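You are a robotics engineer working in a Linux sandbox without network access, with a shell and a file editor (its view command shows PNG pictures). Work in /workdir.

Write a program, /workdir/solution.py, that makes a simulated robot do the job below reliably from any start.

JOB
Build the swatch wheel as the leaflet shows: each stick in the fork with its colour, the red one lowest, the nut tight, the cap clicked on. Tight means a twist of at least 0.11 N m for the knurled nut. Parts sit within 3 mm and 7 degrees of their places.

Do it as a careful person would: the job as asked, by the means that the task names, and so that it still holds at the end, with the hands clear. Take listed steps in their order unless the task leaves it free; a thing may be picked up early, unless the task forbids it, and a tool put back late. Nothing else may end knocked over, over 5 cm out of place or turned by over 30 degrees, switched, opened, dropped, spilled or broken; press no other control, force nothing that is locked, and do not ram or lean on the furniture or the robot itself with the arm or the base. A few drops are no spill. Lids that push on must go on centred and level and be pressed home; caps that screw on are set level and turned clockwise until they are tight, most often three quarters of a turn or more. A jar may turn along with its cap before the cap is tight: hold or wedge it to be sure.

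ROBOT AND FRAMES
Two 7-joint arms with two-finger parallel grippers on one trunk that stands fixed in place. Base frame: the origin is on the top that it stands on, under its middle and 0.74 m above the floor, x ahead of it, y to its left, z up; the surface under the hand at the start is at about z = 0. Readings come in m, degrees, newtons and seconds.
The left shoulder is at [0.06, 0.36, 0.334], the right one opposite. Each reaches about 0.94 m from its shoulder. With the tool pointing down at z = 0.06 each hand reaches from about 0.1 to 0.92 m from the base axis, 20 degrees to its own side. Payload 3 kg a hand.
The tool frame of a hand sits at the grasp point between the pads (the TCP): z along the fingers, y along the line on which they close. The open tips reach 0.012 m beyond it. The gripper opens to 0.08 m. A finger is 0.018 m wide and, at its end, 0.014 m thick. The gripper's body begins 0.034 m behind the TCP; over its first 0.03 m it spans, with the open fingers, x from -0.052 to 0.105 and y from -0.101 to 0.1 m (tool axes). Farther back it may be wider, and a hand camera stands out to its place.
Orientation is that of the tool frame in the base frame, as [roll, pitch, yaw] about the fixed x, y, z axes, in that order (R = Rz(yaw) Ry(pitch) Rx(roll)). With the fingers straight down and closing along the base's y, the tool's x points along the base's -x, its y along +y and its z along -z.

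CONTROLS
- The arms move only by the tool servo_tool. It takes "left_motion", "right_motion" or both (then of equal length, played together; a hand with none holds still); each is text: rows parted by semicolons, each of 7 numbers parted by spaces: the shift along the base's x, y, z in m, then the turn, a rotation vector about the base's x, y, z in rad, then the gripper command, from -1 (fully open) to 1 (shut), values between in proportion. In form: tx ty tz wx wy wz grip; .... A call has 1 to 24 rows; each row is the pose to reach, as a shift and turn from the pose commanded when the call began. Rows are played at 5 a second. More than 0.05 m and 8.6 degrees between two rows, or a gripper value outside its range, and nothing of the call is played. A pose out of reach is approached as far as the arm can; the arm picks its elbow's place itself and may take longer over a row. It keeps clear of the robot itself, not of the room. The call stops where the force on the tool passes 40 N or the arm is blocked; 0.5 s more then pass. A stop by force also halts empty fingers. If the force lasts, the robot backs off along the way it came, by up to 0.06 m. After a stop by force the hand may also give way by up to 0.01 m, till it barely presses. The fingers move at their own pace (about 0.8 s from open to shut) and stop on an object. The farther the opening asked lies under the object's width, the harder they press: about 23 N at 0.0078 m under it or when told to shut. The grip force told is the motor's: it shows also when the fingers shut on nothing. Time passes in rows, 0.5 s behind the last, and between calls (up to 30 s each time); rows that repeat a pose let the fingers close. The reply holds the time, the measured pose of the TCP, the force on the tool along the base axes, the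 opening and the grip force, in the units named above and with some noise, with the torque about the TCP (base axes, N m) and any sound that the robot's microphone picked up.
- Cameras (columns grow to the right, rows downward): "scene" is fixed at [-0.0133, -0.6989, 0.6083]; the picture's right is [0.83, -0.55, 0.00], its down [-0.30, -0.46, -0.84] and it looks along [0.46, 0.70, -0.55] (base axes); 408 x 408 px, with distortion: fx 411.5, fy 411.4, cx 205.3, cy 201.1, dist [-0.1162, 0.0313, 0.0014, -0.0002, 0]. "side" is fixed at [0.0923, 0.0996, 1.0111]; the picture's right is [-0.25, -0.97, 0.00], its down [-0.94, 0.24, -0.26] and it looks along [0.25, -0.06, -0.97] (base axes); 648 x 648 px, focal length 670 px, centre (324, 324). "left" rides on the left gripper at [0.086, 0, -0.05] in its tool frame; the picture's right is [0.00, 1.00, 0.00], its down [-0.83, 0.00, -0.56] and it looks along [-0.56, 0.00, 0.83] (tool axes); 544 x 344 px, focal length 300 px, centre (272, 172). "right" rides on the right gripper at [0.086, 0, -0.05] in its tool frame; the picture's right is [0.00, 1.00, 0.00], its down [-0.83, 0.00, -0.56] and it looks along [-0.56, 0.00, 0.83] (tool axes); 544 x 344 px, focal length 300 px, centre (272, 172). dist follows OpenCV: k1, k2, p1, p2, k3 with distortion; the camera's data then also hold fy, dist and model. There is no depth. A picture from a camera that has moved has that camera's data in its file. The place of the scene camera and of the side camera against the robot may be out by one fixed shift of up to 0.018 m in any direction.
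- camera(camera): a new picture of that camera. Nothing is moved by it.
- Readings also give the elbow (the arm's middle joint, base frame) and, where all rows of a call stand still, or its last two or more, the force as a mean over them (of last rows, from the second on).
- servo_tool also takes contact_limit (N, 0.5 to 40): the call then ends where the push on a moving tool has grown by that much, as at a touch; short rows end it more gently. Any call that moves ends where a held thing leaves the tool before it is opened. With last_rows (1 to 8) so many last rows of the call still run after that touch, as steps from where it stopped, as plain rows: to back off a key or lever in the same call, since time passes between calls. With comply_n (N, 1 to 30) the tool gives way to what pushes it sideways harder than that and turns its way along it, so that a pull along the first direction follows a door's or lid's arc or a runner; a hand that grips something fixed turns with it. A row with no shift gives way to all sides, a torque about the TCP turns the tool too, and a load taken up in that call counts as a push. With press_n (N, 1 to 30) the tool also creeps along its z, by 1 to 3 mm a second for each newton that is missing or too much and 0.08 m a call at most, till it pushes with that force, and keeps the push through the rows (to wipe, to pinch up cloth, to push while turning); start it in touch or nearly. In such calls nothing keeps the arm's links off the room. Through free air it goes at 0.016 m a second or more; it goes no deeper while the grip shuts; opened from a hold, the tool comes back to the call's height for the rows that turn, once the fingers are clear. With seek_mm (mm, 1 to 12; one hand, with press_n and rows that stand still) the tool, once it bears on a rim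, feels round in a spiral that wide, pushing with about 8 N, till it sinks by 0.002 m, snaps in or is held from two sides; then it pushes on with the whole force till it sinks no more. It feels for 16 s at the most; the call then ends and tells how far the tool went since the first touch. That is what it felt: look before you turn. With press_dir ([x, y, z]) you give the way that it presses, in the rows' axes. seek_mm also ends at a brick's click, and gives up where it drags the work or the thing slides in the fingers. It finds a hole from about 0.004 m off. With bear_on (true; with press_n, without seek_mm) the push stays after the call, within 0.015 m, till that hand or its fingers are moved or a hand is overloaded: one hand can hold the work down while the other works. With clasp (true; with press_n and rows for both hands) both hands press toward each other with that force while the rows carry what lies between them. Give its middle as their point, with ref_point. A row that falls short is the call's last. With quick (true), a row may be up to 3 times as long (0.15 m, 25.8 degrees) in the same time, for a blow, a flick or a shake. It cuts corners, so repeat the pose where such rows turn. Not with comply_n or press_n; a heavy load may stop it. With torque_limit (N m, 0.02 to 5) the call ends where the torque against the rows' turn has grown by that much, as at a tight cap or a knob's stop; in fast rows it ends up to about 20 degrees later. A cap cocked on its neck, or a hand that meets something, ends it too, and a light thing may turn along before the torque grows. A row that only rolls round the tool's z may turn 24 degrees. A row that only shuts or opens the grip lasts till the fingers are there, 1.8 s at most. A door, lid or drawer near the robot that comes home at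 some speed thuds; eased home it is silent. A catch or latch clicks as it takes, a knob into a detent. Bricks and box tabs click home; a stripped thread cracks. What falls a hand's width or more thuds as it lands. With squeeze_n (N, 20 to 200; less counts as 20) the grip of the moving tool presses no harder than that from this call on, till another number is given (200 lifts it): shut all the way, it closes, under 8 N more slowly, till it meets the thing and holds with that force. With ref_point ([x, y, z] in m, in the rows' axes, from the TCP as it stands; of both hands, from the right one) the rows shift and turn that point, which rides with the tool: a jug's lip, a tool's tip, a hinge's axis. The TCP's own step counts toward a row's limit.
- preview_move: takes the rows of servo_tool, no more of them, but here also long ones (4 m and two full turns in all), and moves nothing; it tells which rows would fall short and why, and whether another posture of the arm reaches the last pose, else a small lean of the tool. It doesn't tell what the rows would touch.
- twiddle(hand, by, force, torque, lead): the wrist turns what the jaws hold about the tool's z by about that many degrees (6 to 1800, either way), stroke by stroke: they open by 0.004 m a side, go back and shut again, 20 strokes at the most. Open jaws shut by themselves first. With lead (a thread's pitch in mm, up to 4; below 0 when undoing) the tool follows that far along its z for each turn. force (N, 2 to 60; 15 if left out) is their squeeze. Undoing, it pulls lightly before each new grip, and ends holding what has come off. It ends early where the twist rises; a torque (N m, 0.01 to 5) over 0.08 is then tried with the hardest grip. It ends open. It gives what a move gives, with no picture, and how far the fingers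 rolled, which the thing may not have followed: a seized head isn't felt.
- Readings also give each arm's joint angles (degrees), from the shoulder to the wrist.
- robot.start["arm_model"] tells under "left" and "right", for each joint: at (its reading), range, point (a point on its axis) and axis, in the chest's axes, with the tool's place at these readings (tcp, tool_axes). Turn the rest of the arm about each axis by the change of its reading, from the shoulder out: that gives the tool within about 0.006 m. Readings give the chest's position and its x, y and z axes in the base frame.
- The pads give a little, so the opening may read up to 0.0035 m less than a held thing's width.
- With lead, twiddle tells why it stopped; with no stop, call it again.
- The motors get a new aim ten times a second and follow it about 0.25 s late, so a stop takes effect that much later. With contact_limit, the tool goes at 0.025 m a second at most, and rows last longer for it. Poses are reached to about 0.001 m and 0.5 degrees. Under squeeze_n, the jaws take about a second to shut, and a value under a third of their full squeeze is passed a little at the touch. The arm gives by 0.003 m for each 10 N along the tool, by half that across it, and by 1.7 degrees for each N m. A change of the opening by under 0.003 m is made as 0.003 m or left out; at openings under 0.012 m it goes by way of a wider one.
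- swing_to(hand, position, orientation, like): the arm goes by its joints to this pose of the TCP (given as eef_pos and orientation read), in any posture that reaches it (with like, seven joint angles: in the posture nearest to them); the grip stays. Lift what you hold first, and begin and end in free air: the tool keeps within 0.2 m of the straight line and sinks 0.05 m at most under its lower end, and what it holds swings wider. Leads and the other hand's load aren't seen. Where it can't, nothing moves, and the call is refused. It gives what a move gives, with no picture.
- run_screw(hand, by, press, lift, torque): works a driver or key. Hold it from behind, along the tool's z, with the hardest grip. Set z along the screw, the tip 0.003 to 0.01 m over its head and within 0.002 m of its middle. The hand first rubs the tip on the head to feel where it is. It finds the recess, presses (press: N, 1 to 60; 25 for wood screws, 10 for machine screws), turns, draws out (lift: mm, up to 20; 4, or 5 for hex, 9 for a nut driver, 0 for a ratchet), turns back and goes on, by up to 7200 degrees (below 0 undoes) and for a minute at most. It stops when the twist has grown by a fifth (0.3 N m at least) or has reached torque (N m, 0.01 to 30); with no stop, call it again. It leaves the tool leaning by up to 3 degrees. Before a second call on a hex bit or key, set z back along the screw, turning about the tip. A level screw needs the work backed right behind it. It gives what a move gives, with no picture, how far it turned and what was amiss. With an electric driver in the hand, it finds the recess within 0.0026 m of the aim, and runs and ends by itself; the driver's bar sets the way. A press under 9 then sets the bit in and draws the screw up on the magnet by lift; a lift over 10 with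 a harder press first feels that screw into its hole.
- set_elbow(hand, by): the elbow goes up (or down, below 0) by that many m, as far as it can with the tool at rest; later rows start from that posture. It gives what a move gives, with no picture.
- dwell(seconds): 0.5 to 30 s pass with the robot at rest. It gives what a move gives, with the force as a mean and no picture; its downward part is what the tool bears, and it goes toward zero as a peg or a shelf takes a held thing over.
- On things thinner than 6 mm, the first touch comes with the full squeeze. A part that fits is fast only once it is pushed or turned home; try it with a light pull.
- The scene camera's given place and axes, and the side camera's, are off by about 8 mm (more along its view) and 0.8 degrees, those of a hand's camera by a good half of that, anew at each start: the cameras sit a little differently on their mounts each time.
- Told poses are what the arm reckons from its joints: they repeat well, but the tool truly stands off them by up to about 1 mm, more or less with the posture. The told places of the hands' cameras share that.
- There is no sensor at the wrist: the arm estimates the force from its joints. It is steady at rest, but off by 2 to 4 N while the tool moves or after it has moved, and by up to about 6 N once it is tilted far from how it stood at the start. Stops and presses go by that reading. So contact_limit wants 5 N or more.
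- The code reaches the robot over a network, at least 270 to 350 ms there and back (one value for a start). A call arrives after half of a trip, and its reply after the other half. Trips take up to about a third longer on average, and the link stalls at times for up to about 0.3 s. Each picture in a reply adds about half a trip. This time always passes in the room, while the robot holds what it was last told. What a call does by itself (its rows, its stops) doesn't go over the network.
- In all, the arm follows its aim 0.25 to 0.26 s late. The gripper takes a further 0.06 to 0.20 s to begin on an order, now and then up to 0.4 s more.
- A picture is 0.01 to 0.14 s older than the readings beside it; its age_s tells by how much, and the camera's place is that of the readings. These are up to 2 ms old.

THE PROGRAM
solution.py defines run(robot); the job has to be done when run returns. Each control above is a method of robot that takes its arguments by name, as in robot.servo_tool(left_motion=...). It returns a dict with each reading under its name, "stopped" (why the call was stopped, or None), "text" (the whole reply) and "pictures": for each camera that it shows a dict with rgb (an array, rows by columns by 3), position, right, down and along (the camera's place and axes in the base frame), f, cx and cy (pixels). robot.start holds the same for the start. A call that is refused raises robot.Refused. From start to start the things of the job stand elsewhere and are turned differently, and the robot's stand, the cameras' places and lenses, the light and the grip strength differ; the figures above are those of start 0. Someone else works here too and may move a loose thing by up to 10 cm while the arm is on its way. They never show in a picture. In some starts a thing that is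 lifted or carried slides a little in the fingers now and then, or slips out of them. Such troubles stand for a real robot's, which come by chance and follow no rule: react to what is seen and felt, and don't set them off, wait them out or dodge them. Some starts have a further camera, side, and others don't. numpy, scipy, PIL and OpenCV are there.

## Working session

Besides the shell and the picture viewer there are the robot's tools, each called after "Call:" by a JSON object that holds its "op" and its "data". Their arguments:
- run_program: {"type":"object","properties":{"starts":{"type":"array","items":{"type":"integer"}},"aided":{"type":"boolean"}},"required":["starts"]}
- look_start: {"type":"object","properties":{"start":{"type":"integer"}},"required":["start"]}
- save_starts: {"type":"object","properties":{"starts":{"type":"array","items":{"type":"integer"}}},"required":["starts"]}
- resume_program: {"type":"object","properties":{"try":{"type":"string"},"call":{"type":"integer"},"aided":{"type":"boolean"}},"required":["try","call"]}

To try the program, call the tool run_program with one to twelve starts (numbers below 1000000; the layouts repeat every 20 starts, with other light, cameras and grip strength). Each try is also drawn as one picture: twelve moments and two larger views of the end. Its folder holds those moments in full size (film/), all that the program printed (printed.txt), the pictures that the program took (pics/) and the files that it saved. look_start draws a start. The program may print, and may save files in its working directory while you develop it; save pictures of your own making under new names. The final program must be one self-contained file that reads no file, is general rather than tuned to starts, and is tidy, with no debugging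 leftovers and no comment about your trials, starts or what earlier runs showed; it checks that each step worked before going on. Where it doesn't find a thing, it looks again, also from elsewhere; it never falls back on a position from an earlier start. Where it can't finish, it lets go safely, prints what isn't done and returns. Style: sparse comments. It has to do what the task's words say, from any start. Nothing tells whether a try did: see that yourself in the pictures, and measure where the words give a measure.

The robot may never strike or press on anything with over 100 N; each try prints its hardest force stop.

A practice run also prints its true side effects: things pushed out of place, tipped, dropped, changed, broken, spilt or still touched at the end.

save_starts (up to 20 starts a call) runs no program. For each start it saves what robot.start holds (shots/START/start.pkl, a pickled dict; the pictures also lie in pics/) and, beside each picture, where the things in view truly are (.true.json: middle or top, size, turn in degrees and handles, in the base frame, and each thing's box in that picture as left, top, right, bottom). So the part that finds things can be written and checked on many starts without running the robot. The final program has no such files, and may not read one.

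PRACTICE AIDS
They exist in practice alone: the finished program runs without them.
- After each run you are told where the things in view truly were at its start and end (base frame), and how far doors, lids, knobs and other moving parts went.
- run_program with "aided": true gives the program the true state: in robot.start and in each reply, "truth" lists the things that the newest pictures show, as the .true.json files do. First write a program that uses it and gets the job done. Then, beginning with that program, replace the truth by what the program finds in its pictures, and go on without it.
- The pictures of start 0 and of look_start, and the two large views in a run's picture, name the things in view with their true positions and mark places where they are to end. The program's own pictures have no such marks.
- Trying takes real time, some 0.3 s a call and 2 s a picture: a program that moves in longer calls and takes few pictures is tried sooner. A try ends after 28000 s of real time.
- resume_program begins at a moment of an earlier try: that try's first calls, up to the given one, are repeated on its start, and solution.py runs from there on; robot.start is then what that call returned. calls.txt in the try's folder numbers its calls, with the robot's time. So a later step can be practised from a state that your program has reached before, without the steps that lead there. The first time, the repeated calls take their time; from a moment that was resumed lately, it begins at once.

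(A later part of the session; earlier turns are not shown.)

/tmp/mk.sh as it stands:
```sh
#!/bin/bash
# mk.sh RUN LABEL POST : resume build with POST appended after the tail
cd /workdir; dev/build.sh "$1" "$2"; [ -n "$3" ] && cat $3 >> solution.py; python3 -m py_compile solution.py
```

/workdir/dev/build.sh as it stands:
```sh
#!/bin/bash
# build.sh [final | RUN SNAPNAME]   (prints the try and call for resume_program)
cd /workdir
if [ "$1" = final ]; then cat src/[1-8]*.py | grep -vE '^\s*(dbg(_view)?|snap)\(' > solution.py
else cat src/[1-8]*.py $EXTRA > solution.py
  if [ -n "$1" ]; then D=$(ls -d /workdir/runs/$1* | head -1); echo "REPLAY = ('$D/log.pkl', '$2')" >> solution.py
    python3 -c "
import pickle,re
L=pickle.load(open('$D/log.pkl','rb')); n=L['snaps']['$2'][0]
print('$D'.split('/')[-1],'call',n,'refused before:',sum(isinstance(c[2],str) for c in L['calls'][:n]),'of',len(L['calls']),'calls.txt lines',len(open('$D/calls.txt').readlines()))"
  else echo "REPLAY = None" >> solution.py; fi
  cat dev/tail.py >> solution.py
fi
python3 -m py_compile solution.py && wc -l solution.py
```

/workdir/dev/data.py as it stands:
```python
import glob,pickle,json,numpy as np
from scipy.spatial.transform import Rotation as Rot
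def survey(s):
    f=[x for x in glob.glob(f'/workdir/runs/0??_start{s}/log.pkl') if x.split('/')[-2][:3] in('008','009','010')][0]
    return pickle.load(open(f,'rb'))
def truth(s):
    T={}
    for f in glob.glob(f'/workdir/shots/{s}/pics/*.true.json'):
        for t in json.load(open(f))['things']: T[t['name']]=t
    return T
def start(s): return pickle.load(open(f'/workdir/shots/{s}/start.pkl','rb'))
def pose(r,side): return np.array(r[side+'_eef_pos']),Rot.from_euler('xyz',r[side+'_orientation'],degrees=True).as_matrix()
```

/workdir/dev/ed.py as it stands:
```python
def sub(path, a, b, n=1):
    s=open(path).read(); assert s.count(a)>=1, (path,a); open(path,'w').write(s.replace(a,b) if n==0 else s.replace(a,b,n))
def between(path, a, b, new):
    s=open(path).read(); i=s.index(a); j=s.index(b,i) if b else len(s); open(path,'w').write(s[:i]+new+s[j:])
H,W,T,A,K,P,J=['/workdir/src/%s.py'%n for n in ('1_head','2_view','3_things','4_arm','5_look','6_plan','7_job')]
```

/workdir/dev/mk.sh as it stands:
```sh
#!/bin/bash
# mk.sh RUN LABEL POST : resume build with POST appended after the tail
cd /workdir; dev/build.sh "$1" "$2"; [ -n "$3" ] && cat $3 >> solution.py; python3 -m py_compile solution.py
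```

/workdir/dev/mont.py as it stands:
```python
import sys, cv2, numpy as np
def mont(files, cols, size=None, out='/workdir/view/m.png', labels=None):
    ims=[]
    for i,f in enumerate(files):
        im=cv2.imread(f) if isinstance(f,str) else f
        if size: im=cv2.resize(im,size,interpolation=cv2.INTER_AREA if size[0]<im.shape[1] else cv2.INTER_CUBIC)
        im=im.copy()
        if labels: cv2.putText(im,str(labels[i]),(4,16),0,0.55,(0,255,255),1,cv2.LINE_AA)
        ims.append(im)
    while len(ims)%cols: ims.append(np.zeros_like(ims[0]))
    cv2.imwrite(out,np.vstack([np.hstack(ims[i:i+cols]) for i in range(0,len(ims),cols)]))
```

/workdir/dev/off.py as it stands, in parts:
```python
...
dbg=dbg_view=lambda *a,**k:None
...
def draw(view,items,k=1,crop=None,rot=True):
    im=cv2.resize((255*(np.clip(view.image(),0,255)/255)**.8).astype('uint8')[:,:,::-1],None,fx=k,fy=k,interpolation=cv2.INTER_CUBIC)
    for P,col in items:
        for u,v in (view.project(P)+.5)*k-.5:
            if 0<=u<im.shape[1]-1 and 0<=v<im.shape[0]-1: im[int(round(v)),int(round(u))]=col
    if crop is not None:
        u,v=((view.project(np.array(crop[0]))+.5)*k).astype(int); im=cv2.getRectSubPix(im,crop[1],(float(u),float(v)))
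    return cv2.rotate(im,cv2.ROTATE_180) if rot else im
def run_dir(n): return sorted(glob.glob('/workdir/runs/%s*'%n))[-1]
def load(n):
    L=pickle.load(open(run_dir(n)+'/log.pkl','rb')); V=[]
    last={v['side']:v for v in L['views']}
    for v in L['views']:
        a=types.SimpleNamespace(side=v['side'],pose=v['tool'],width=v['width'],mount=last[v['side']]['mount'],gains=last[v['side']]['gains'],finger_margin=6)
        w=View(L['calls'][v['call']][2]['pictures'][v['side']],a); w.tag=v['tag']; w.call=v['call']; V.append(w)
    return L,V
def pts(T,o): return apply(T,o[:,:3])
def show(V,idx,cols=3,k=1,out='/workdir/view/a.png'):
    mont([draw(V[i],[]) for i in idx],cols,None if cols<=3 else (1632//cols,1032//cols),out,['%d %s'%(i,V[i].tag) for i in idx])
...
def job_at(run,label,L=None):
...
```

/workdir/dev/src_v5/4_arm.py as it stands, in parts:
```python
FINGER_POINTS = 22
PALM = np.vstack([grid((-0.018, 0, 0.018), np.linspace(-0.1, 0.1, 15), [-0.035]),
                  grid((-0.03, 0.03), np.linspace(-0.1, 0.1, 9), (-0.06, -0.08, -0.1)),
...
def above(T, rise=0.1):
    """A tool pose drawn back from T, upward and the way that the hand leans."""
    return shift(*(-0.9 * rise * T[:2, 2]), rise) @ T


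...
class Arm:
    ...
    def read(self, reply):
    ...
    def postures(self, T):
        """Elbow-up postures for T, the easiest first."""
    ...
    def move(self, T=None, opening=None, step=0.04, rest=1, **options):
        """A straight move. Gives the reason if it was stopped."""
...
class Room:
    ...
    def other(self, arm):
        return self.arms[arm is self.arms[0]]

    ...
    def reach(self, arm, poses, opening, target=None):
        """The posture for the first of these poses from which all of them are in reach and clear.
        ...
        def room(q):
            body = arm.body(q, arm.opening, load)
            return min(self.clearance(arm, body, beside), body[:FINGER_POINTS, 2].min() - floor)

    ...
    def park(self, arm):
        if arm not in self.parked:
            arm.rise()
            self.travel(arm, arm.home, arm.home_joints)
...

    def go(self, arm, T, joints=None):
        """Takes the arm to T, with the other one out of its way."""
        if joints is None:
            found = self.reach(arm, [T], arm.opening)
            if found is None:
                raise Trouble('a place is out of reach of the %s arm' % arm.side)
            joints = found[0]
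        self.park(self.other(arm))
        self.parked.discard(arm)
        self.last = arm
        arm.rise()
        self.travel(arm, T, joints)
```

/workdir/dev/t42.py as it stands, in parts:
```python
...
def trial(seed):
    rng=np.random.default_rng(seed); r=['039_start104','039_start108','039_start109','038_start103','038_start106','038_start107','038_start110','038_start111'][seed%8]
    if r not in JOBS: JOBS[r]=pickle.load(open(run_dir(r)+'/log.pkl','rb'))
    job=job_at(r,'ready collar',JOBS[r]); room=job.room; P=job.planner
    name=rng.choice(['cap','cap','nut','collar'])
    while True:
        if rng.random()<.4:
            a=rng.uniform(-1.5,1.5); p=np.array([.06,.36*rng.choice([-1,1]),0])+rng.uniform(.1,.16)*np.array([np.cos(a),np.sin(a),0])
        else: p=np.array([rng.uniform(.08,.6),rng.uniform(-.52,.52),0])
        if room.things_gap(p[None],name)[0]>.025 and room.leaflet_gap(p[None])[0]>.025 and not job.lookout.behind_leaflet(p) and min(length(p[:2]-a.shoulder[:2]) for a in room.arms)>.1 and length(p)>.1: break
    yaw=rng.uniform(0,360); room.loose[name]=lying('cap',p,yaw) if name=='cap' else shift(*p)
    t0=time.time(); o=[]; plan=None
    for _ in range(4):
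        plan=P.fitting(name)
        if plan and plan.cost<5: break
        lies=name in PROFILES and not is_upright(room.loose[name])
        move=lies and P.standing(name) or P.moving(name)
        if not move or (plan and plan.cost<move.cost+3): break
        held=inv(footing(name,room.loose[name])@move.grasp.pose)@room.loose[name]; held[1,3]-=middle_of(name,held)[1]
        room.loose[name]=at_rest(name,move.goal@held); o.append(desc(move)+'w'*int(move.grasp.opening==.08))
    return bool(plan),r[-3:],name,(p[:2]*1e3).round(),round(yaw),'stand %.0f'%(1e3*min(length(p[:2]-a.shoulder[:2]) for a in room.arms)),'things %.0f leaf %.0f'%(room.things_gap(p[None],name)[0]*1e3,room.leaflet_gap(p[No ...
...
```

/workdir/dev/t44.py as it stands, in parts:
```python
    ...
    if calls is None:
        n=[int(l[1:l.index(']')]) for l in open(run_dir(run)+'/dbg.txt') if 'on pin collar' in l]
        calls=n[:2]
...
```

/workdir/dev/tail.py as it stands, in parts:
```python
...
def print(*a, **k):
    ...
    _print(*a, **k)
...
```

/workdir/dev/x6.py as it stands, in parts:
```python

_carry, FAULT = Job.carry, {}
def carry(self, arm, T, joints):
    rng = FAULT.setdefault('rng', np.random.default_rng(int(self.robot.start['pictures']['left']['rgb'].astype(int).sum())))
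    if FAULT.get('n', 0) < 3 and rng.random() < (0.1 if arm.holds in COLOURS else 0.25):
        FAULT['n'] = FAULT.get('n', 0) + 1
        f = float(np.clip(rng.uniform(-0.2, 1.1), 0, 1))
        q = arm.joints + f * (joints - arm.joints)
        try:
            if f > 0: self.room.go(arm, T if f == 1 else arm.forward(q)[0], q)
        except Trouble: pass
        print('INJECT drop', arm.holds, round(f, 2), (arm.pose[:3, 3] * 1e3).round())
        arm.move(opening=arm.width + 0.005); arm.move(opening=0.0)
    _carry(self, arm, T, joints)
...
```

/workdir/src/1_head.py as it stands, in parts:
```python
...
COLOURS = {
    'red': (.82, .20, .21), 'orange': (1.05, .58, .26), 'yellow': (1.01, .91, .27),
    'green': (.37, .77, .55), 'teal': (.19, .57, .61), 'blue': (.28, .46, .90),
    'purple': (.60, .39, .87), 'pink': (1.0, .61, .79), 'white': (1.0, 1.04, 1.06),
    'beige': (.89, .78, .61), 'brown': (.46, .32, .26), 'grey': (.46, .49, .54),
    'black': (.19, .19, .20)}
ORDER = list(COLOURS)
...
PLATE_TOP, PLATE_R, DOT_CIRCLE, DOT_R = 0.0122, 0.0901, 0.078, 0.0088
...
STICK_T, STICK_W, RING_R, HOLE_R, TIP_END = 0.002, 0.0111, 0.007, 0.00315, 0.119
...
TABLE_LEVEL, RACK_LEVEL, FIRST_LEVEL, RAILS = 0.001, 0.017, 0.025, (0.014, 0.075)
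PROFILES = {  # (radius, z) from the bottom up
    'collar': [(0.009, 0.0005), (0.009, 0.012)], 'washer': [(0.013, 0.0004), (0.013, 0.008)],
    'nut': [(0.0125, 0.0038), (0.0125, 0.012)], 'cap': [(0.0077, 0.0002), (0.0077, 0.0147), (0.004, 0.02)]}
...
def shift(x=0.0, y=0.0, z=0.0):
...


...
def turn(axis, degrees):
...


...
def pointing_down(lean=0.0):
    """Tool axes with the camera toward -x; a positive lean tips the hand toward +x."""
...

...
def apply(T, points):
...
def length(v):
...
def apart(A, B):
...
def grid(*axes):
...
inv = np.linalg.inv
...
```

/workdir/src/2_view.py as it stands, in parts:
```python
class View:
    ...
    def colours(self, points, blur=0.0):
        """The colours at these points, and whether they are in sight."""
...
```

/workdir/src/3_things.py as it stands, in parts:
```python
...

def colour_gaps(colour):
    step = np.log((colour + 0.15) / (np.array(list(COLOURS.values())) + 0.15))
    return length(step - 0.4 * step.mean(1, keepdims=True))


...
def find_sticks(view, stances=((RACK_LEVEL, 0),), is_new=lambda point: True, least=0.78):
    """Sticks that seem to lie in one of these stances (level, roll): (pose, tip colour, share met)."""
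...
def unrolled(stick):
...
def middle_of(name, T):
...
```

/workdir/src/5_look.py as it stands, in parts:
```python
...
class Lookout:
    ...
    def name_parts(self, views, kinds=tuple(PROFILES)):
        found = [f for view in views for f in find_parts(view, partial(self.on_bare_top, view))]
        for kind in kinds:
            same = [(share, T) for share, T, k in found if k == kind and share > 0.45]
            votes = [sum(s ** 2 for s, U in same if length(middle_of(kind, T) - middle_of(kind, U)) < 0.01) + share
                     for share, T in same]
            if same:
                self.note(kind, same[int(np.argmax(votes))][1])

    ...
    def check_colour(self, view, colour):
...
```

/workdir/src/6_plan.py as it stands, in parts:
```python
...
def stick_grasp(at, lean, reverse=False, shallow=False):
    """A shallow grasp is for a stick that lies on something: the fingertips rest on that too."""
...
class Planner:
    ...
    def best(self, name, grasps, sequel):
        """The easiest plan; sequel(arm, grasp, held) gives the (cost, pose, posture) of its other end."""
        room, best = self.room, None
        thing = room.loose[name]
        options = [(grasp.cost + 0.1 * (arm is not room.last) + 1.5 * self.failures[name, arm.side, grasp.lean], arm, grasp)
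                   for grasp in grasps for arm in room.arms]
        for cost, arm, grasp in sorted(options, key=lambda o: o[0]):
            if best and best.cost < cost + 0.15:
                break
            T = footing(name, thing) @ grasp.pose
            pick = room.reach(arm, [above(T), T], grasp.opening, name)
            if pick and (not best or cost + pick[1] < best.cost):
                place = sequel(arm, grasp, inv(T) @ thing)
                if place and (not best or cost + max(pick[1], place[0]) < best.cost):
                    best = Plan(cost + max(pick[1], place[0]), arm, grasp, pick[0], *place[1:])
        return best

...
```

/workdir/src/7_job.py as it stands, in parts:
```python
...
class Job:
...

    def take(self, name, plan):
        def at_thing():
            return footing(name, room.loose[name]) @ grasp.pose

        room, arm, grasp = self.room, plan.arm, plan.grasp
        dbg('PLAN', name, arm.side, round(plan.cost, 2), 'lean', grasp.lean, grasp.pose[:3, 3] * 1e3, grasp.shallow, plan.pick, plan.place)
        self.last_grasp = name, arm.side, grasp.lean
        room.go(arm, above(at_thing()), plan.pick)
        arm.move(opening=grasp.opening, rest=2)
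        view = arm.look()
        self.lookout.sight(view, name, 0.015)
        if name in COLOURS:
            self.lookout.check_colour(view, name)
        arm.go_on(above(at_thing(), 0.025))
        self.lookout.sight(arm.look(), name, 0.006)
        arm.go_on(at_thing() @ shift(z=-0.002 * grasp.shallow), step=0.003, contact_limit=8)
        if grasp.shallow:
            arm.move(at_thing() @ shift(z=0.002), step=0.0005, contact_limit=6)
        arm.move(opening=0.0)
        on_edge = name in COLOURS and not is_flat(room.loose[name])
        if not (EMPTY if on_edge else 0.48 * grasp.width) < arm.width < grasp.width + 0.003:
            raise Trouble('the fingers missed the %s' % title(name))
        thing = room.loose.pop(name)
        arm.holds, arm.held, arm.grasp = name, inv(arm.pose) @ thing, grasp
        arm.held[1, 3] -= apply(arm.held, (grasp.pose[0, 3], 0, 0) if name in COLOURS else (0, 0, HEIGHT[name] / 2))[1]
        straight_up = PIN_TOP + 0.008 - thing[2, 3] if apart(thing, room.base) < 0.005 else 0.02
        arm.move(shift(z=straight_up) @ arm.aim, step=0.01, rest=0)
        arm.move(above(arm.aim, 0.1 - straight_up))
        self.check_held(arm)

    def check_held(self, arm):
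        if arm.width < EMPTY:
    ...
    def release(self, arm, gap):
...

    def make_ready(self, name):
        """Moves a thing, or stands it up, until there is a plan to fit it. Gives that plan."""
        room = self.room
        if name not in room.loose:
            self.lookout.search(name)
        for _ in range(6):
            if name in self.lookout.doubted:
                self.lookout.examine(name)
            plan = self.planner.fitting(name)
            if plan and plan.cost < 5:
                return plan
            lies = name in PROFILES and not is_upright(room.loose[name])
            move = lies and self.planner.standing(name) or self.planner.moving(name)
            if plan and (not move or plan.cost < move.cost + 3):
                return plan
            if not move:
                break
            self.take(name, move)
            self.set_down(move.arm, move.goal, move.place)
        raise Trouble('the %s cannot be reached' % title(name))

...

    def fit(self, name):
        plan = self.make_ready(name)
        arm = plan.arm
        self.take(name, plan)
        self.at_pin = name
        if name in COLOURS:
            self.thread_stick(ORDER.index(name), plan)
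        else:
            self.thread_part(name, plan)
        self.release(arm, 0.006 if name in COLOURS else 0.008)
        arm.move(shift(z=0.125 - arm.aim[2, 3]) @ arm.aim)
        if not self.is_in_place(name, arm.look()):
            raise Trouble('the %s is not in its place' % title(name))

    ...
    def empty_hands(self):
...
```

Call:
{"op": "run_program", "data": {"starts": [129,121,122,123]}}

```text
start 129: the program ran to its end; ended at 1528 s after 788 calls; force stops 0; side effects: none; picture: runs/047_start129/film.png
truly, at the start (base frame, m): hub collar middle [0.274, 0.086, 0.006], turned 69.0 degrees; red display stick middle [0.415, 0.181, 0.018], turned 13.0 degrees; orange display stick middle [0.3, -0.264, 0.018], turned -1.0 degrees; yellow display stick middle [0.394, 0.274, 0.018], turned 13.0 degrees; green display stick middle [0.43, 0.118, 0.018], turned 13.0 degrees; teal display stick middle [0.299, -0.328, 0.018], turned -1.0 degrees; blue display stick middle [0.408, 0.212, 0.018], turned 13.0 degrees; purple display stick middle [0.301, -0.232, 0.018], turned -1.0 degrees; pink display stick middle [0.298, -0.392, 0.018], turned -1.0 degrees; white display stick middle [0.422, 0.15, 0.018], turned 13.0 degrees; beige display stick middle [0.3, -0.296, 0.018], turned -1.0 degrees; brown display stick middle [0.401, 0.243, 0.018], turned 13.0 degrees; grey display stick middle [0.437, 0.087, 0.018], turned 13.0 degrees; black display stick middle [0.298, -0.36, 0.018], turned -1.0 degrees; hub washer middle [0.292, 0.195, 0.004], turned -16.0 degrees; knurled nut middle [0.48, -0.27, 0.006], turned 149.0 degrees
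truly, at the end (base frame, m): hub collar middle [0.319, -0.1, 0.018], turned 68.0 degrees; red display stick middle [0.263, -0.101, 0.026], turned -179.0 degrees; orange display stick middle [0.27, -0.074, 0.028], turned 152.0 degrees; yellow display stick middle [0.287, -0.055, 0.03], turned 125.0 degrees; green display stick middle [0.312, -0.045, 0.032], turned 97.0 degrees; teal display stick middle [0.339, -0.048, 0.032], turned 69.0 degrees; blue display stick middle [0.361, -0.063, 0.037], turned 42.0 degrees; purple display stick middle [0.373, -0.087, 0.039], turned 14.0 degrees; pink display stick middle [0.373, -0.114, 0.041], turned -14.0 degrees; white display stick middle [0.361, -0.137, 0.043], turned -41.0 degrees; beige display stick middle [0.338, -0.152, 0.045], turned -70.0 degrees; brown display stick middle [0.313, -0.155, 0.047], turned -96.0 degrees; grey display stick middle [0.288, -0.146, 0.049], turned -124.0 degrees; black display stick middle [0.27, -0.126, 0.051], turned -152.0 degrees; hub washer middle [0.319, -0.1, 0.053], turned -57.0 degrees; knurled nut middle [0.319, -0.1, 0.065], turned -116.0 degrees
INJECT drop cap 0.89 [ 497. -489.  112.]
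Setback: the cap slipped out of the fingers
INJECT drop teal 0.92 [345. -83. 123.]
Setback: the teal stick slipped out of the fingers
INJECT drop black 0.56 [ 380. -248.  130.]
Setback: the black stick slipped out of the fingers
The swatch wheel is built.
calls 788 views 190 cpu 127

start 121: the program ran to its end; ended at 1741 s after 812 calls; force stops 0; side effects: none; picture: runs/047_start121/film.png
truly, at the start (base frame, m): hub collar middle [0.236, -0.119, 0.006], turned 27.0 degrees; red display stick middle [0.463, 0.165, 0.018], turned 22.0 degrees; orange display stick middle [0.343, -0.275, 0.018], turned 18.0 degrees; yellow display stick middle [0.427, 0.254, 0.018], turned 22.0 degrees; green display stick middle [0.487, 0.106, 0.018], turned 22.0 degrees; teal display stick middle [0.363, -0.336, 0.018], turned 18.0 degrees; blue display stick middle [0.451, 0.195, 0.018], turned 22.0 degrees; purple display stick middle [0.333, -0.245, 0.018], turned 18.0 degrees; pink display stick middle [0.383, -0.397, 0.018], turned 18.0 degrees; white display stick middle [0.475, 0.135, 0.018], turned 22.0 degrees; beige display stick middle [0.353, -0.306, 0.018], turned 18.0 degrees; brown display stick middle [0.439, 0.224, 0.018], turned 22.0 degrees; grey display stick middle [0.499, 0.076, 0.018], turned 22.0 degrees; black display stick middle [0.373, -0.366, 0.018], turned 18.0 degrees; hub washer middle [0.176, -0.021, 0.004], turned -4.0 degrees; knurled nut middle [0.222, -0.423, 0.006], turned -29.0 degrees
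truly, at the end (base frame, m): hub collar middle [0.37, -0.1, 0.018], turned -100.0 degrees; red display stick middle [0.314, -0.1, 0.024], turned 180.0 degrees; orange display stick middle [0.32, -0.075, 0.026], turned 153.0 degrees; yellow display stick middle [0.338, -0.054, 0.03], turned 125.0 degrees; green display stick middle [0.363, -0.045, 0.032], turned 97.0 degrees; teal display stick middle [0.389, -0.048, 0.034], turned 69.0 degrees; blue display stick middle [0.411, -0.062, 0.037], turned 42.0 degrees; purple display stick middle [0.423, -0.086, 0.039], turned 14.0 degrees; pink display stick middle [0.423, -0.113, 0.041], turned -14.0 degrees; white display stick middle [0.411, -0.136, 0.043], turned -42.0 degrees; beige display stick middle [0.389, -0.152, 0.045], turned -69.0 degrees; brown display stick middle [0.363, -0.155, 0.047], turned -97.0 degrees; grey display stick middle [0.338, -0.145, 0.049], turned -125.0 degrees; black display stick middle [0.32, -0.126, 0.051], turned -152.0 degrees; hub washer middle [0.37, -0.099, 0.053], turned -144.0 degrees; knurled nut middle [0.37, -0.1, 0.065], turned -21.0 degrees
INJECT drop collar 0.07 [ 245. -119.  116.]
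Setback: the collar slipped out of the fingers
INJECT drop red 0.75 [377. -40. 125.]
Setback: the red stick slipped out of the fingers
Setback: the red stick is not where it was
Setback: the red stick is not where it was
INJECT drop orange 0.09 [ 352. -259.  124.]
Setback: the orange stick slipped out of the fingers
Setback: the purple stick is not where it was
The swatch wheel is built.
calls 812 views 202 cpu 211

start 122: the program ran to its end; ended at 1058 s after 532 calls; force stops 0; side effects: none; picture: runs/047_start122/film.png
truly, at the start (base frame, m): hub collar middle [0.174, 0.031, 0.006], turned -66.0 degrees; red display stick middle [0.465, 0.118, 0.018], turned 12.0 degrees; orange display stick middle [0.333, -0.348, 0.018], turned 5.0 degrees; yellow display stick middle [0.444, 0.211, 0.018], turned 12.0 degrees; green display stick middle [0.479, 0.055, 0.018], turned 12.0 degrees; teal display stick middle [0.338, -0.412, 0.018], turned 5.0 degrees; blue display stick middle [0.458, 0.149, 0.018], turned 12.0 degrees; purple display stick middle [0.331, -0.316, 0.018], turned 5.0 degrees; pink display stick middle [0.343, -0.475, 0.018], turned 5.0 degrees; white display stick middle [0.472, 0.087, 0.018], turned 12.0 degrees; beige display stick middle [0.336, -0.38, 0.018], turned 5.0 degrees; brown display stick middle [0.451, 0.18, 0.018], turned 12.0 degrees; grey display stick middle [0.486, 0.024, 0.018], turned 12.0 degrees; black display stick middle [0.341, -0.443, 0.018], turned 5.0 degrees; hub washer middle [0.194, -0.154, 0.004], turned -155.0 degrees; knurled nut middle [0.266, -0.012, 0.006], turned -91.0 degrees
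truly, at the end (base frame, m): hub collar middle [0.303, -0.115, 0.018], turned 112.0 degrees; red display stick middle [0.465, 0.118, 0.018], turned 12.0 degrees; orange display stick middle [0.333, -0.348, 0.018], turned 5.0 degrees; yellow display stick middle [0.444, 0.211, 0.018], turned 12.0 degrees; green display stick middle [0.329, 0.06, 0.002], turned -46.0 degrees; teal display stick middle [0.338, -0.412, 0.018], turned 5.0 degrees; blue display stick middle [0.458, 0.149, 0.018], turned 12.0 degrees; purple display stick middle [0.331, -0.316, 0.018], turned 5.0 degrees; pink display stick middle [0.343, -0.475, 0.018], turned 5.0 degrees; white display stick middle [0.472, 0.087, 0.018], turned 12.0 degrees; beige display stick middle [0.336, -0.38, 0.018], turned 5.0 degrees; brown display stick middle [0.451, 0.18, 0.018], turned 12.0 degrees; grey display stick middle [0.331, 0.15, 0.002], turned 135.0 degrees; black display stick middle [0.211, 0.089, 0.002], turned 135.0 degrees; hub washer middle [0.211, -0.03, 0.004], turned 6.0 degrees; knurled nut middle [0.303, 0.026, 0.006], turned 111.0 degrees
INJECT drop grey 0.68 [307.  47. 118.]
Setback: the grey stick slipped out of the fingers
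INJECT drop collar 0.89 [ 302. -135.  125.]
Setback: the collar slipped out of the fingers
Setback: the left hand did not get through: stopped in row 5 (left hand): the force on the tool changed by as much as was asked; the commanded pose now lies on the row's line, as far along as the tool got
Setback: the fingers missed the collar
INJECT drop collar 0.0 [ 303. -115.  128.]
Setback: the collar slipped out of the fingers
Setback: the left hand did not get through: stopped in row 6 (left hand): the force on the tool changed by as much as was asked; the commanded pose now lies on the row's line, as far along as the tool got
Setback: the collar is not where it was
Setback: the collar is not where it was
Not done: fit the collar, fit the red stick, fit the orange stick, fit the yellow stick, fit the green stick, fit the teal stick, fit the blue stick, fit the purple stick, fit the pink stick, fit the white stick, fit the beige stick, fit the brown stick, fit the grey stick, fit the black stick, fit the washer, fit the nut, tighten the nut, fit the cap, click the cap on.
calls 532 views 99 cpu 176

start 123: the program ran to its end; ended at 1717 s after 791 calls; force stops 0; side effects: none; picture: runs/047_start123/film.png
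truly, at the start (base frame, m): hub collar middle [0.25, -0.134, 0.006], turned -179.0 degrees; red display stick middle [0.271, 0.242, 0.018], turned 20.0 degrees; orange display stick middle [0.399, -0.235, 0.018], turned -13.0 degrees; yellow display stick middle [0.238, 0.332, 0.018], turned 20.0 degrees; green display stick middle [0.293, 0.182, 0.018], turned 20.0 degrees; teal display stick middle [0.384, -0.298, 0.018], turned -13.0 degrees; blue display stick middle [0.26, 0.272, 0.018], turned 20.0 degrees; purple display stick middle [0.406, -0.204, 0.018], turned -13.0 degrees; pink display stick middle [0.369, -0.36, 0.018], turned -13.0 degrees; white display stick middle [0.282, 0.212, 0.018], turned 20.0 degrees; beige display stick middle [0.391, -0.266, 0.018], turned -13.0 degrees; brown display stick middle [0.249, 0.302, 0.018], turned 20.0 degrees; grey display stick middle [0.304, 0.152, 0.018], turned 20.0 degrees; black display stick middle [0.376, -0.329, 0.018], turned -13.0 degrees; hub washer middle [0.511, 0.346, 0.004], turned 82.0 degrees; knurled nut middle [0.332, -0.489, 0.006], turned 78.0 degrees
truly, at the end (base frame, m): hub collar middle [0.369, -0.05, 0.018], turned -178.0 degrees; red display stick middle [0.314, -0.05, 0.026], turned 180.0 degrees; orange display stick middle [0.32, -0.024, 0.028], turned 153.0 degrees; yellow display stick middle [0.338, -0.004, 0.03], turned 125.0 degrees; green display stick middle [0.362, 0.005, 0.032], turned 97.0 degrees; teal display stick middle [0.389, 0.003, 0.034], turned 70.0 degrees; blue display stick middle [0.411, -0.013, 0.036], turned 42.0 degrees; purple display stick middle [0.423, -0.036, 0.039], turned 14.0 degrees; pink display stick middle [0.423, -0.063, 0.041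], turned -13.0 degrees; white display stick middle [0.411, -0.086, 0.043], turned -41.0 degrees; beige display stick middle [0.389, -0.102, 0.045], turned -69.0 degrees; brown display stick middle [0.363, -0.105, 0.047], turned -97.0 degrees; grey display stick middle [0.338, -0.096, 0.049], turned -125.0 degrees; black display stick middle [0.321, -0.076, 0.051], turned -152.0 degrees; hub washer middle [0.369, -0.049, 0.053], turned 81.0 degrees; knurled nut middle [0.369, -0.05, 0.065], turned -88.0 degrees
INJECT drop grey 0.5 [336.  33. 127.]
Setback: the grey stick slipped out of the fingers
Setback: the grey stick is not where it was
INJECT drop nut 1.0 [370. -50. 124.]
Setback: the nut slipped out of the fingers
INJECT drop cap 0.79 [349. -83. 118.]
Setback: the cap slipped out of the fingers
The swatch wheel is built.
calls 791 views 196 cpu 192
```

```bash
cd /workdir/dev; cat > t48.py <<'EOF'
from off import *
ims=[];lab=[]
for run,names in (('047_start129',('teal','black')),('047_start121',('red','orange','yellow'))):
    L,V=load(run); lines=open(run_dir(run)+'/dbg.txt').read().split('\n')
    for name in names:
        c=[int(l[1:l.index(']')]) for l in lines if ('] stick %s '%name) in l][-2]
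        v=[v for v in V if v.call<c][-1]; ims.append(draw(v,[])); lab.append('%s %s %d'%(run[-3:],name,c))
L,V=load('047_start122'); lines=open(run_dir('047_start122')+'/dbg.txt').read().split('\n')
cs=[int(l[1:l.index(']')]) for l in lines if '] part collar' in l]
for c in cs[2:4]+cs[-2:]:
    v=[v for v in V if v.call<c][-1]; ims.append(draw(v,[])); lab.append('122 %d'%c)
mont(ims,3,None,'/workdir/view/a.png',lab)
EOF
python3 t48.py; awk '/INJECT/{c++} c>1' ../runs/047_start122/dbg.txt | grep -vE 'view |route' | grep -E "stopped|>>|PLAN|spot|found|part |examine" | sed 's/ \+/ /g' | cut -c1-150 | head -36
```

```text
[293] >> INJECT drop collar 0.89 [ 302. -135. 125.]
[297] >> Setback: the collar slipped out of the fingers
[329] spot collar [ 301.98 -134.92 17.7 ] [0. 0.03 1. ] 0.7069
[329] search found collar [ 301.97 -135.1 11.7 ]
[329] PLAN collar left 0.76 lean 15 [ 0. 0. 15.92] False [ 55.84 23.12 3.18 118.43 15.77 47.45 47.24] [ 56.89 24.71 3.35 116.19 15.68 47.83 48.58]
[332] part collar [ 301.86 -135.43 11.8 ] [-0.12 -0.33 0.1 ] 0.8136
[334] part collar [ 301.88 -135.07 12.03] [0.02 0.36 0.23] 0.7123
[335] l [ 306.4 -135.5 47.8] w 0.032 F [-0.2 -1.1 0.8] q [ 55.8 31.8 5.4 119.4 16.9 37.5 46.4] stopped in row 5 (left hand): the force on the tool cha
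[335] >> Setback: the left hand did not get through: stopped in row 5 (left hand): the force on the tool changed by as much as was asked; the commande
[345] search found collar [275.6 -18.73 9. ]
[359] examine collar (array([276.86, -6.13, 9.04]), array([-0.74, -0.67, 0. ])) [0.37 0.38 0.35 0.35 0.39 0.38 0.39 0.4 0.35]
[359] PLAN collar right 1.97 lean 0 [ 0. 0. 14.] False [ 58.73 3.11 -0. 154.62 -0.02 22.28 -113.54] [ 58.4 9.01 -0. 145.7 -0.01 25.29 58.4 ]
[363] part collar [278.22 -8.79 8.99] [ 1.37 -2.66 -0.05] 0.5183
[365] part collar [273.58 -4.6 9.03] [-4.64 4.19 0.04] 0.3742
[389] examine collar (array([299.82, 32.03, 9.03]), array([ 0.88, 0.48, -0. ])) [0.4 0.41 0.38 0.37 0.38 0.36 0.41 0.4 0.41]
[389] PLAN collar right 0.13 lean -22 [ 2. 0. 16.5] False [ 51.9 20.94 1.6 122.61 10.03 57.01 -162.39] [52.92 43.34 1.17 87.47 6. 96.75 7.2 ]
[396] part collar [309.41 32.31 9.05] [9.59 0.28 0.02] 0.4445
[398] part collar [307. 29.52 8.96] [-2.41 -2.79 -0.09] 0.3908
[400] >> Setback: the fingers missed the collar
[424] spot collar [ 306.11 -133.81 17.85] [-0.04 0. 1. ] 0.6589
[424] search found collar [ 306.37 -133.82 11.86]
[424] PLAN collar right 0.91 lean 15 [ 0. 0. 15.92] False [ 47.82 -4.8 1.03 158.88 -19.41 37.05 -34.49] [ 37.15 -5.52 -0.83 159.74 14.02 38.81 24.38]
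[430] part collar [ 306.54 -133.92 11.86] [ 0.17 -0.1 -0. ] 0.8448
[432] part collar [ 306.32 -133.85 11.85] [-0.22 0.07 -0.01] 0.766
[436] >> INJECT drop collar 0.0 [ 303. -115. 128.]
[440] >> Setback: the collar slipped out of the fingers
[466] spot collar [ 302.5 -115.07 17.51] [-0. -0.02 1. ] 0.7962
[466] search found collar [ 302.52 -114.94 11.51]
[466] PLAN collar left 2.36 lean 15 [ 0. 0. 15.92] False [ 68.98 12.23 -6.48 143.16 -22.24 11.66 -135.89] [ 56.55 24.77 3.33 116.06 15.59 47.96 48.31]
[472] part collar [ 302.38 -115.3 11.65] [-0.14 -0.36 0.14] 0.8584
[474] part collar [ 302.31 -115.28 11.97] [-0.07 0.02 0.32] 0.759
[475] l [ 300.1 -113.5 44.2] w 0.0315 F [-0.3 0. 1.2] q [ 68.4 28. -8.5 135.8 -31.8 3.1 -127.1] stopped in row 6 (left hand): the force on the tool ch
[475] >> Setback: the left hand did not get through: stopped in row 6 (left hand): the force on the tool changed by as much as was asked; the commande
[479] search found collar [312.84 18.78 9. ]
[493] examine collar (array([303.89, 23.91, 9.01]), array([ 0.79, 0.61, -0. ])) [0.33 0.39 0.35 0.39 0.35 0.35 0.39 0.4 0.39]
[493] PLAN collar left 0.6 lean -22 [ 2. 0. 16.5] False [ 41.91 5.5 2.01 148.73 39.13 35.63 -132.35] [ 5.68 25.57 0.56 118.85 4.46 83.41 3.82]
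```

View /workdir/view/a.png

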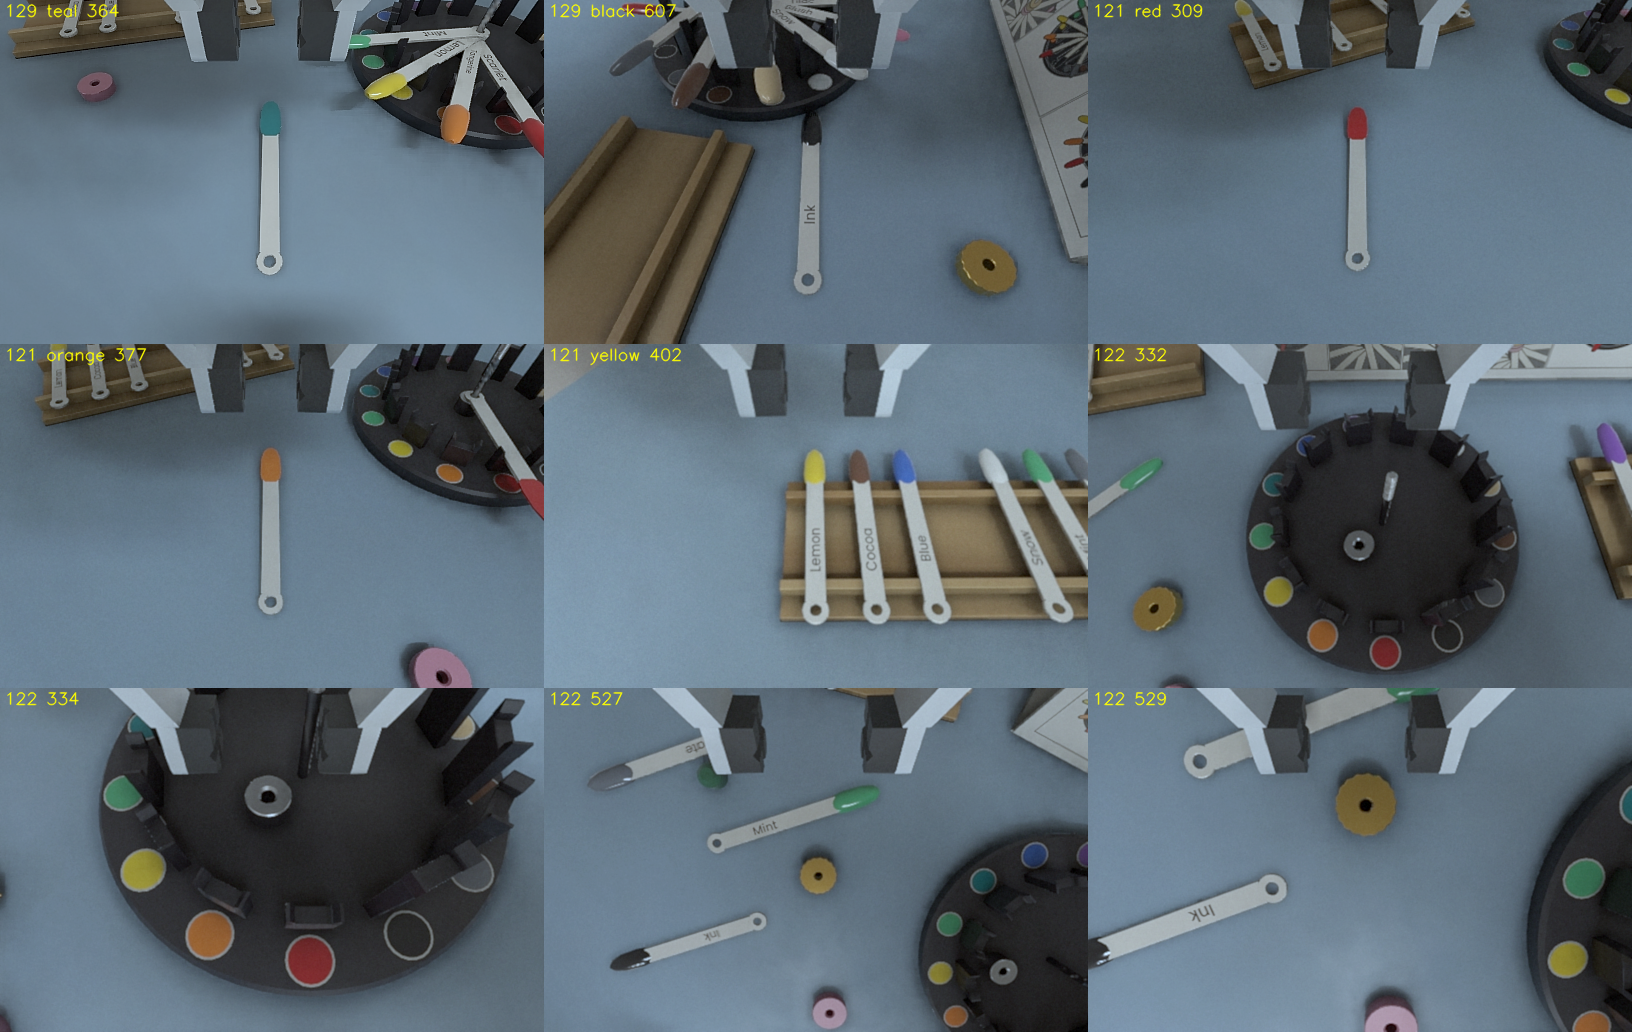

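```bash
cd /workdir/dev
python3 - <<'EOF'
from ed import *
sub(T,'''def colour_gaps(colour):''','''def lettering(view, stick):
    """How much darker than the shaft round it the name on a stick shows. Its back is blank."""
    along, across = np.arange(0.014, 0.076, 0.0005), np.arange(-0.002, 0.0021, 0.001)
    rgb, seen = view.colours(apply(unrolled(stick), grid(along, across, [0.001])), 0.7)
    light = np.log(rgb.mean(-1) + 10).reshape(len(along), -1)
    depth = cv2.morphologyEx(light, cv2.MORPH_BLACKHAT, np.ones((21, 1)))
    return np.percentile(depth, 94) if seen.all() else 0.0


def colour_gaps(colour):''')
EOF
cat > t49.py <<'EOF'
from off import *
import collections
for run in ['047_start129','047_start121','039_start104','039_start108']+['042_start%d'%s for s in (112,113,114,116,117,118,119,120)]:
    L,V=load(run); lines=open(run_dir(run)+'/dbg.txt').read().split('\n'); out=[]
    for name in ORDER if run<'047' and 0 else ('red','orange','teal','black','white'):
        cs=[int(l[1:l.index(']')]) for l in lines if ('] stick %s '%name) in l]
        if len(cs)<2: continue
        v=[v for v in V if v.call<cs[-2]][-1]
        F=[f for f in find_sticks(v,((RACK_LEVEL,0),(TABLE_LEVEL,0))) if abs(apply(inv(v.tool),middle_of('red',f[0]))[1])<.006]
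        if F: out.append('%s %.3f'%(name,lettering(v,max(F,key=lambda f:f[2])[0])))
    print(run,*out,flush=True)
EOF
python3 t49.py
```

```text
047_start129 red 0.329 orange 0.248 teal 0.005 black 0.274 white 0.328
047_start121 red 0.012 orange 0.012 teal 0.286 black 0.250 white 0.189
039_start104 red 0.190 orange 0.095 teal 0.181 black 0.319 white 0.188
039_start108 red 0.322 orange 0.188 teal 0.287 black 0.288 white 0.327
042_start112 red 0.215 orange 0.142 teal 0.291 black 0.204 white 0.235
042_start113 red 0.405 orange 0.245 teal 0.335 black 0.247 white 0.375
042_start114 red 0.313 orange 0.263 teal 0.246 black 0.240 white 0.310
042_start116 red 0.335 orange 0.144 teal 0.244 black 0.201 white 0.272
042_start117 red 0.258 orange 0.152 teal 0.247 black 0.214 white 0.295
042_start118 red 0.400 orange 0.196 teal 0.279 black 0.252 white 0.325
042_start119 red 0.279 orange 0.193 teal 0.280 black 0.235 white 0.291
042_start120 red 0.301 orange 0.180 teal 0.316 black 0.263 white 0.303
```

```bash
cd /workdir/dev; cat > t50.py <<'EOF'
from off import *
job=job_at('042_start112','red'); room=job.room
print(room.arms[0].limits.T)
for arm in room.arms:
  for x,z,yaw in ((.33,.36,90),(.38,.38,90),(.42,.4,90),(.3,.42,90),(.45,.45,90)):
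    T=shift(x,0,z)@turn('z',yaw*arm.outward)@pointing_down(90)
    for back in (0,.12):
        P=arm.postures(T@shift(z=-back)); r=room.reach(arm,[T@shift(z=-back)],.02)
        print(arm.side,x,z,back,[(q.round(),round(c,1)) for q,c in P][:1],r is not None)
EOF
python3 t50.py | sed 's/array//g; s/ \+/ /g'
```

```text
[[-164. -99. -164. 6. -164. -33. -209.]
 [ 164. 99. 164. 174. 164. 179. 119.]]
left 0.33 0.36 0 [(([ 41., -25., -6., 161., 117., 65., 36.]), 2.1)] True
left 0.33 0.36 0.12 [(([ 26., -37., -16., 171., 93., 74., 43.]), 4.4)] True
left 0.38 0.38 0 [(([ 36., -19., -5., 154., 112., 68., 40.]), 2.0)] True
left 0.38 0.38 0.12 [(([ 15., -28., -7., 162., 94., 82., 45.]), 1.4)] True
left 0.42 0.4 0 [(([ 32., -15., -5., 148., 109., 69., 44.]), 1.8)] True
left 0.42 0.4 0.12 [(([ 13., -22., -6., 154., 93., 83., 47.]), 1.4)] True
left 0.3 0.42 0 [(([ 48., -38., -6., 163., 116., 54., 45.]), 2.1)] True
left 0.3 0.42 0.12 [] False
left 0.45 0.45 0 [(([ 31., -16., -5., 141., 105., 68., 51.]), 1.7)] True
left 0.45 0.45 0.12 [(([ 14., -22., -7., 147., 92., 83., 54.]), 1.3)] True
right 0.33 0.36 0 [(([ 41., -25., -5., 161., 117., 65., 36.]), 2.1)] True
right 0.33 0.36 0.12 [(([ 26., -37., -16., 171., 93., 74., 43.]), 4.4)] True
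right 0.38 0.38 0 [(([ 36., -19., -5., 154., 112., 68., 40.]), 2.0)] True
right 0.38 0.38 0.12 [(([ 15., -28., -7., 162., 94., 82., 45.]), 1.4)] True
right 0.42 0.4 0 [(([ 32., -15., -5., 148., 109., 69., 44.]), 1.9)] True
right 0.42 0.4 0.12 [(([ 13., -22., -6., 154., 93., 83., 47.]), 1.4)] True
right 0.3 0.42 0 [(([ 48., -38., -6., 163., 116., 54., 45.]), 2.1)] True
right 0.3 0.42 0.12 [] False
right 0.45 0.45 0 [(([ 31., -16., -5., 141., 105., 68., 51.]), 1.7)] True
right 0.45 0.45 0.12 [(([ 14., -22., -7., 147., 92., 83., 54.]), 1.3)] True
```

```bash
cd /workdir/dev; python3 - <<'EOF'
from ed import *
between(T,'def lettering(','def colour_gaps(','''def shows_its_back(view, stick):
    """Whether the shaft is blank where the name would be."""
    along, across = np.arange(0.014, 0.076, 0.0005), np.arange(-0.002, 0.0021, 0.001)
    rgb, seen = view.colours(apply(stick, grid(along, across, [0.001])), 0.7)
    light = np.log(rgb.mean(-1) + 10).reshape(len(along), -1)
    marks = cv2.morphologyEx(light, cv2.MORPH_BLACKHAT, np.ones((21, 1)))
    dbg('lettering', np.percentile(marks, 94), seen.all())
    return seen.all() and np.percentile(marks, 94) < 0.035


''')
sub(K,'''        for kind in kinds:
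            same = [(share, T) for share, T, k in found if k == kind and share > 0.45]
''','''        others = [middle_of(kind, T) for kind, T in self.room.loose.items() if kind in PROFILES and kind not in kinds]
        for kind in kinds:
            same = [(share, T) for share, T, k in found
                    if k == kind and share > 0.45 and all(length(middle_of(kind, T) - P) > 0.014 for P in others)]
''')
sub(A,"grid((-0.018, 0, 0.018), np.linspace(-0.1, 0.1, 15), [-0.035])","grid(np.linspace(-0.018, 0.018, 5), np.linspace(-0.1, 0.1, 17), [-0.035])")
sub(P,'''        thing = room.loose[name]
''','''        thing = room.loose[name]
        rises = (0.1, 0.065, 0.05, 0.035, 0.02, 0) if 0.005 < apart(thing, room.base) < PLATE_R else (0.1, 0)
''')
sub(P,"room.reach(arm, [above(T), T], grasp.opening, name)\n            if pick","room.reach(arm, [above(T, rise) for rise in rises], grasp.opening, name)\n            if pick")
sub(A,'''    def go(self, arm, T, joints=None):
        """Takes the arm to T, with the other one out of its way."""''','''    def go(self, arm, T, joints=None, alone=True):
        """Takes the arm to T; with alone, the other one gets out of its way first."""''')
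sub(A,"        self.park(self.other(arm))\n","        if alone:\n            self.park(self.other(arm))\n")
sub(J,'''    def take(self, name, plan):
''','''    def take(self, name, plan):
        """Tells whether it is a stick that lay face down."""
''')
sub(J,'''            self.lookout.check_colour(view, name)
''','''            self.lookout.check_colour(view, name)
        face_down = name in COLOURS and shows_its_back(view, room.loose[name])
''')
sub(J,'''        arm.move(above(arm.aim, 0.1 - straight_up))
        self.check_held(arm)
''','''        arm.move(above(arm.aim, 0.1 - straight_up))
        self.check_held(arm)
        return face_down
''')
sub(J,'''    def make_ready(self, name):''','''    def turn_over(self, giver):
        """Passes a stick to the other hand, which takes it from the far side and lays it down."""
        room, grasp, back = self.room, stick_grasp(0.075, 0), shift(z=-0.12)
        taker = room.other(giver)
        T = shift(0.42, 0, 0.46) @ turn('z', 90 * giver.outward) @ pointing_down(90 + giver.grasp.lean / 2)
        self.carry(giver, T)
        T = giver.pose @ giver.held @ turn('x', 180) @ grasp.pose
        room.go(taker, T @ back, alone=False)
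        if not taker.move(T, opening=0.03, step=0.01, contact_limit=10):
            taker.move(opening=0.0)
        if 0.48 * STICK_W < taker.width < 2 * STICK_W:
            taker.holds, taker.held, taker.grasp = giver.holds, inv(grasp.pose), grasp
        self.release(giver if taker.holds else taker, 0.014)
        for arm in (giver, taker):
            arm.move(arm.aim @ back)
        self.empty_hands()

    def make_ready(self, name):''')
sub(J,"def carry(self, arm, T, joints):","def carry(self, arm, T, joints=None):")
sub(J,'''    def fit(self, name):
        plan = self.make_ready(name)
        arm = plan.arm
        self.take(name, plan)
''','''    def fit(self, name, turns=0):
        plan = self.make_ready(name)
        arm = plan.arm
        if self.take(name, plan) and turns < 2:
            self.turn_over(arm)
            return self.fit(name, turns + 1)
''')
sub('/workdir/dev/x6.py',"def carry(self, arm, T, joints):","def carry(self, arm, T, joints=None):")
sub('/workdir/dev/x6.py',"    if FAULT.get('n', 0) < 3 and","    if joints is not None and FAULT.get('n', 0) < 3 and")
EOF
cat > t50.py <<'EOF'
from off import *
job=job_at('042_start112','red'); room=job.room
for giver in room.arms:
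  for lean in (0,10,20,30,36):
    g=stick_grasp(.04,lean); held=inv(g.pose)
    T = shift(0.42, 0, 0.46) @ turn('z', 90 * giver.outward) @ pointing_down(90 + lean / 2)
    U=T@held@turn('x',180)@stick_grasp(.075,0).pose; back=shift(z=-.12)
    a=room.reach(giver,[T,T@back],.02); b=room.reach(room.other(giver),[U@back,U,U@back],.03)
    print(giver.side,lean,a and (a[0].round(),round(a[1],1)),b and (b[0].round(),round(b[1],1)))
EOF
python3 t50.py | sed 's/array//g; s/ \+/ /g'
cat > x8.py <<'EOF'

STEPS = 2
_back, SEEN = shows_its_back, []
def shows_its_back(view, stick):
    SEEN.append(1)
    return _back(view, stick) or len(SEEN) == 1
EOF
./mk.sh 042_start112 red dev/x8.py
```

```text
left 0 (([ 35., -21., -7., 145., 105., 65., 52.]), 1.8) (([ 11., -25., -7., 154., 91., 84., 51.]), 1.8)
left 10 (([ 34., -20., -6., 146., 110., 70., 49.]), 1.9) None
left 20 (([ 33., -18., -6., 147., 114., 75., 45.]), 2.0) None
left 30 (([ 32., -16., -6., 148., 118., 80., 42.]), 2.2) None
left 36 (([ 31., -15., -6., 148., 120., 84., 41.]), 2.2) None
right 0 (([ 35., -21., -7., 145., 105., 65., 52.]), 1.8) (([ 11., -25., -7., 154., 91., 84., 51.]), 1.8)
right 10 None None
right 20 (([ 129., -82., -90., 131., -119., -18., -144.]), 10.9) None
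right 30 (([ -50., 86., 88., 135., -105., -21., -163.]), 10.9) None
right 36 None None
042_start112 call 160 refused before: 0 of 608 calls.txt lines 608
1967 solution.py
```

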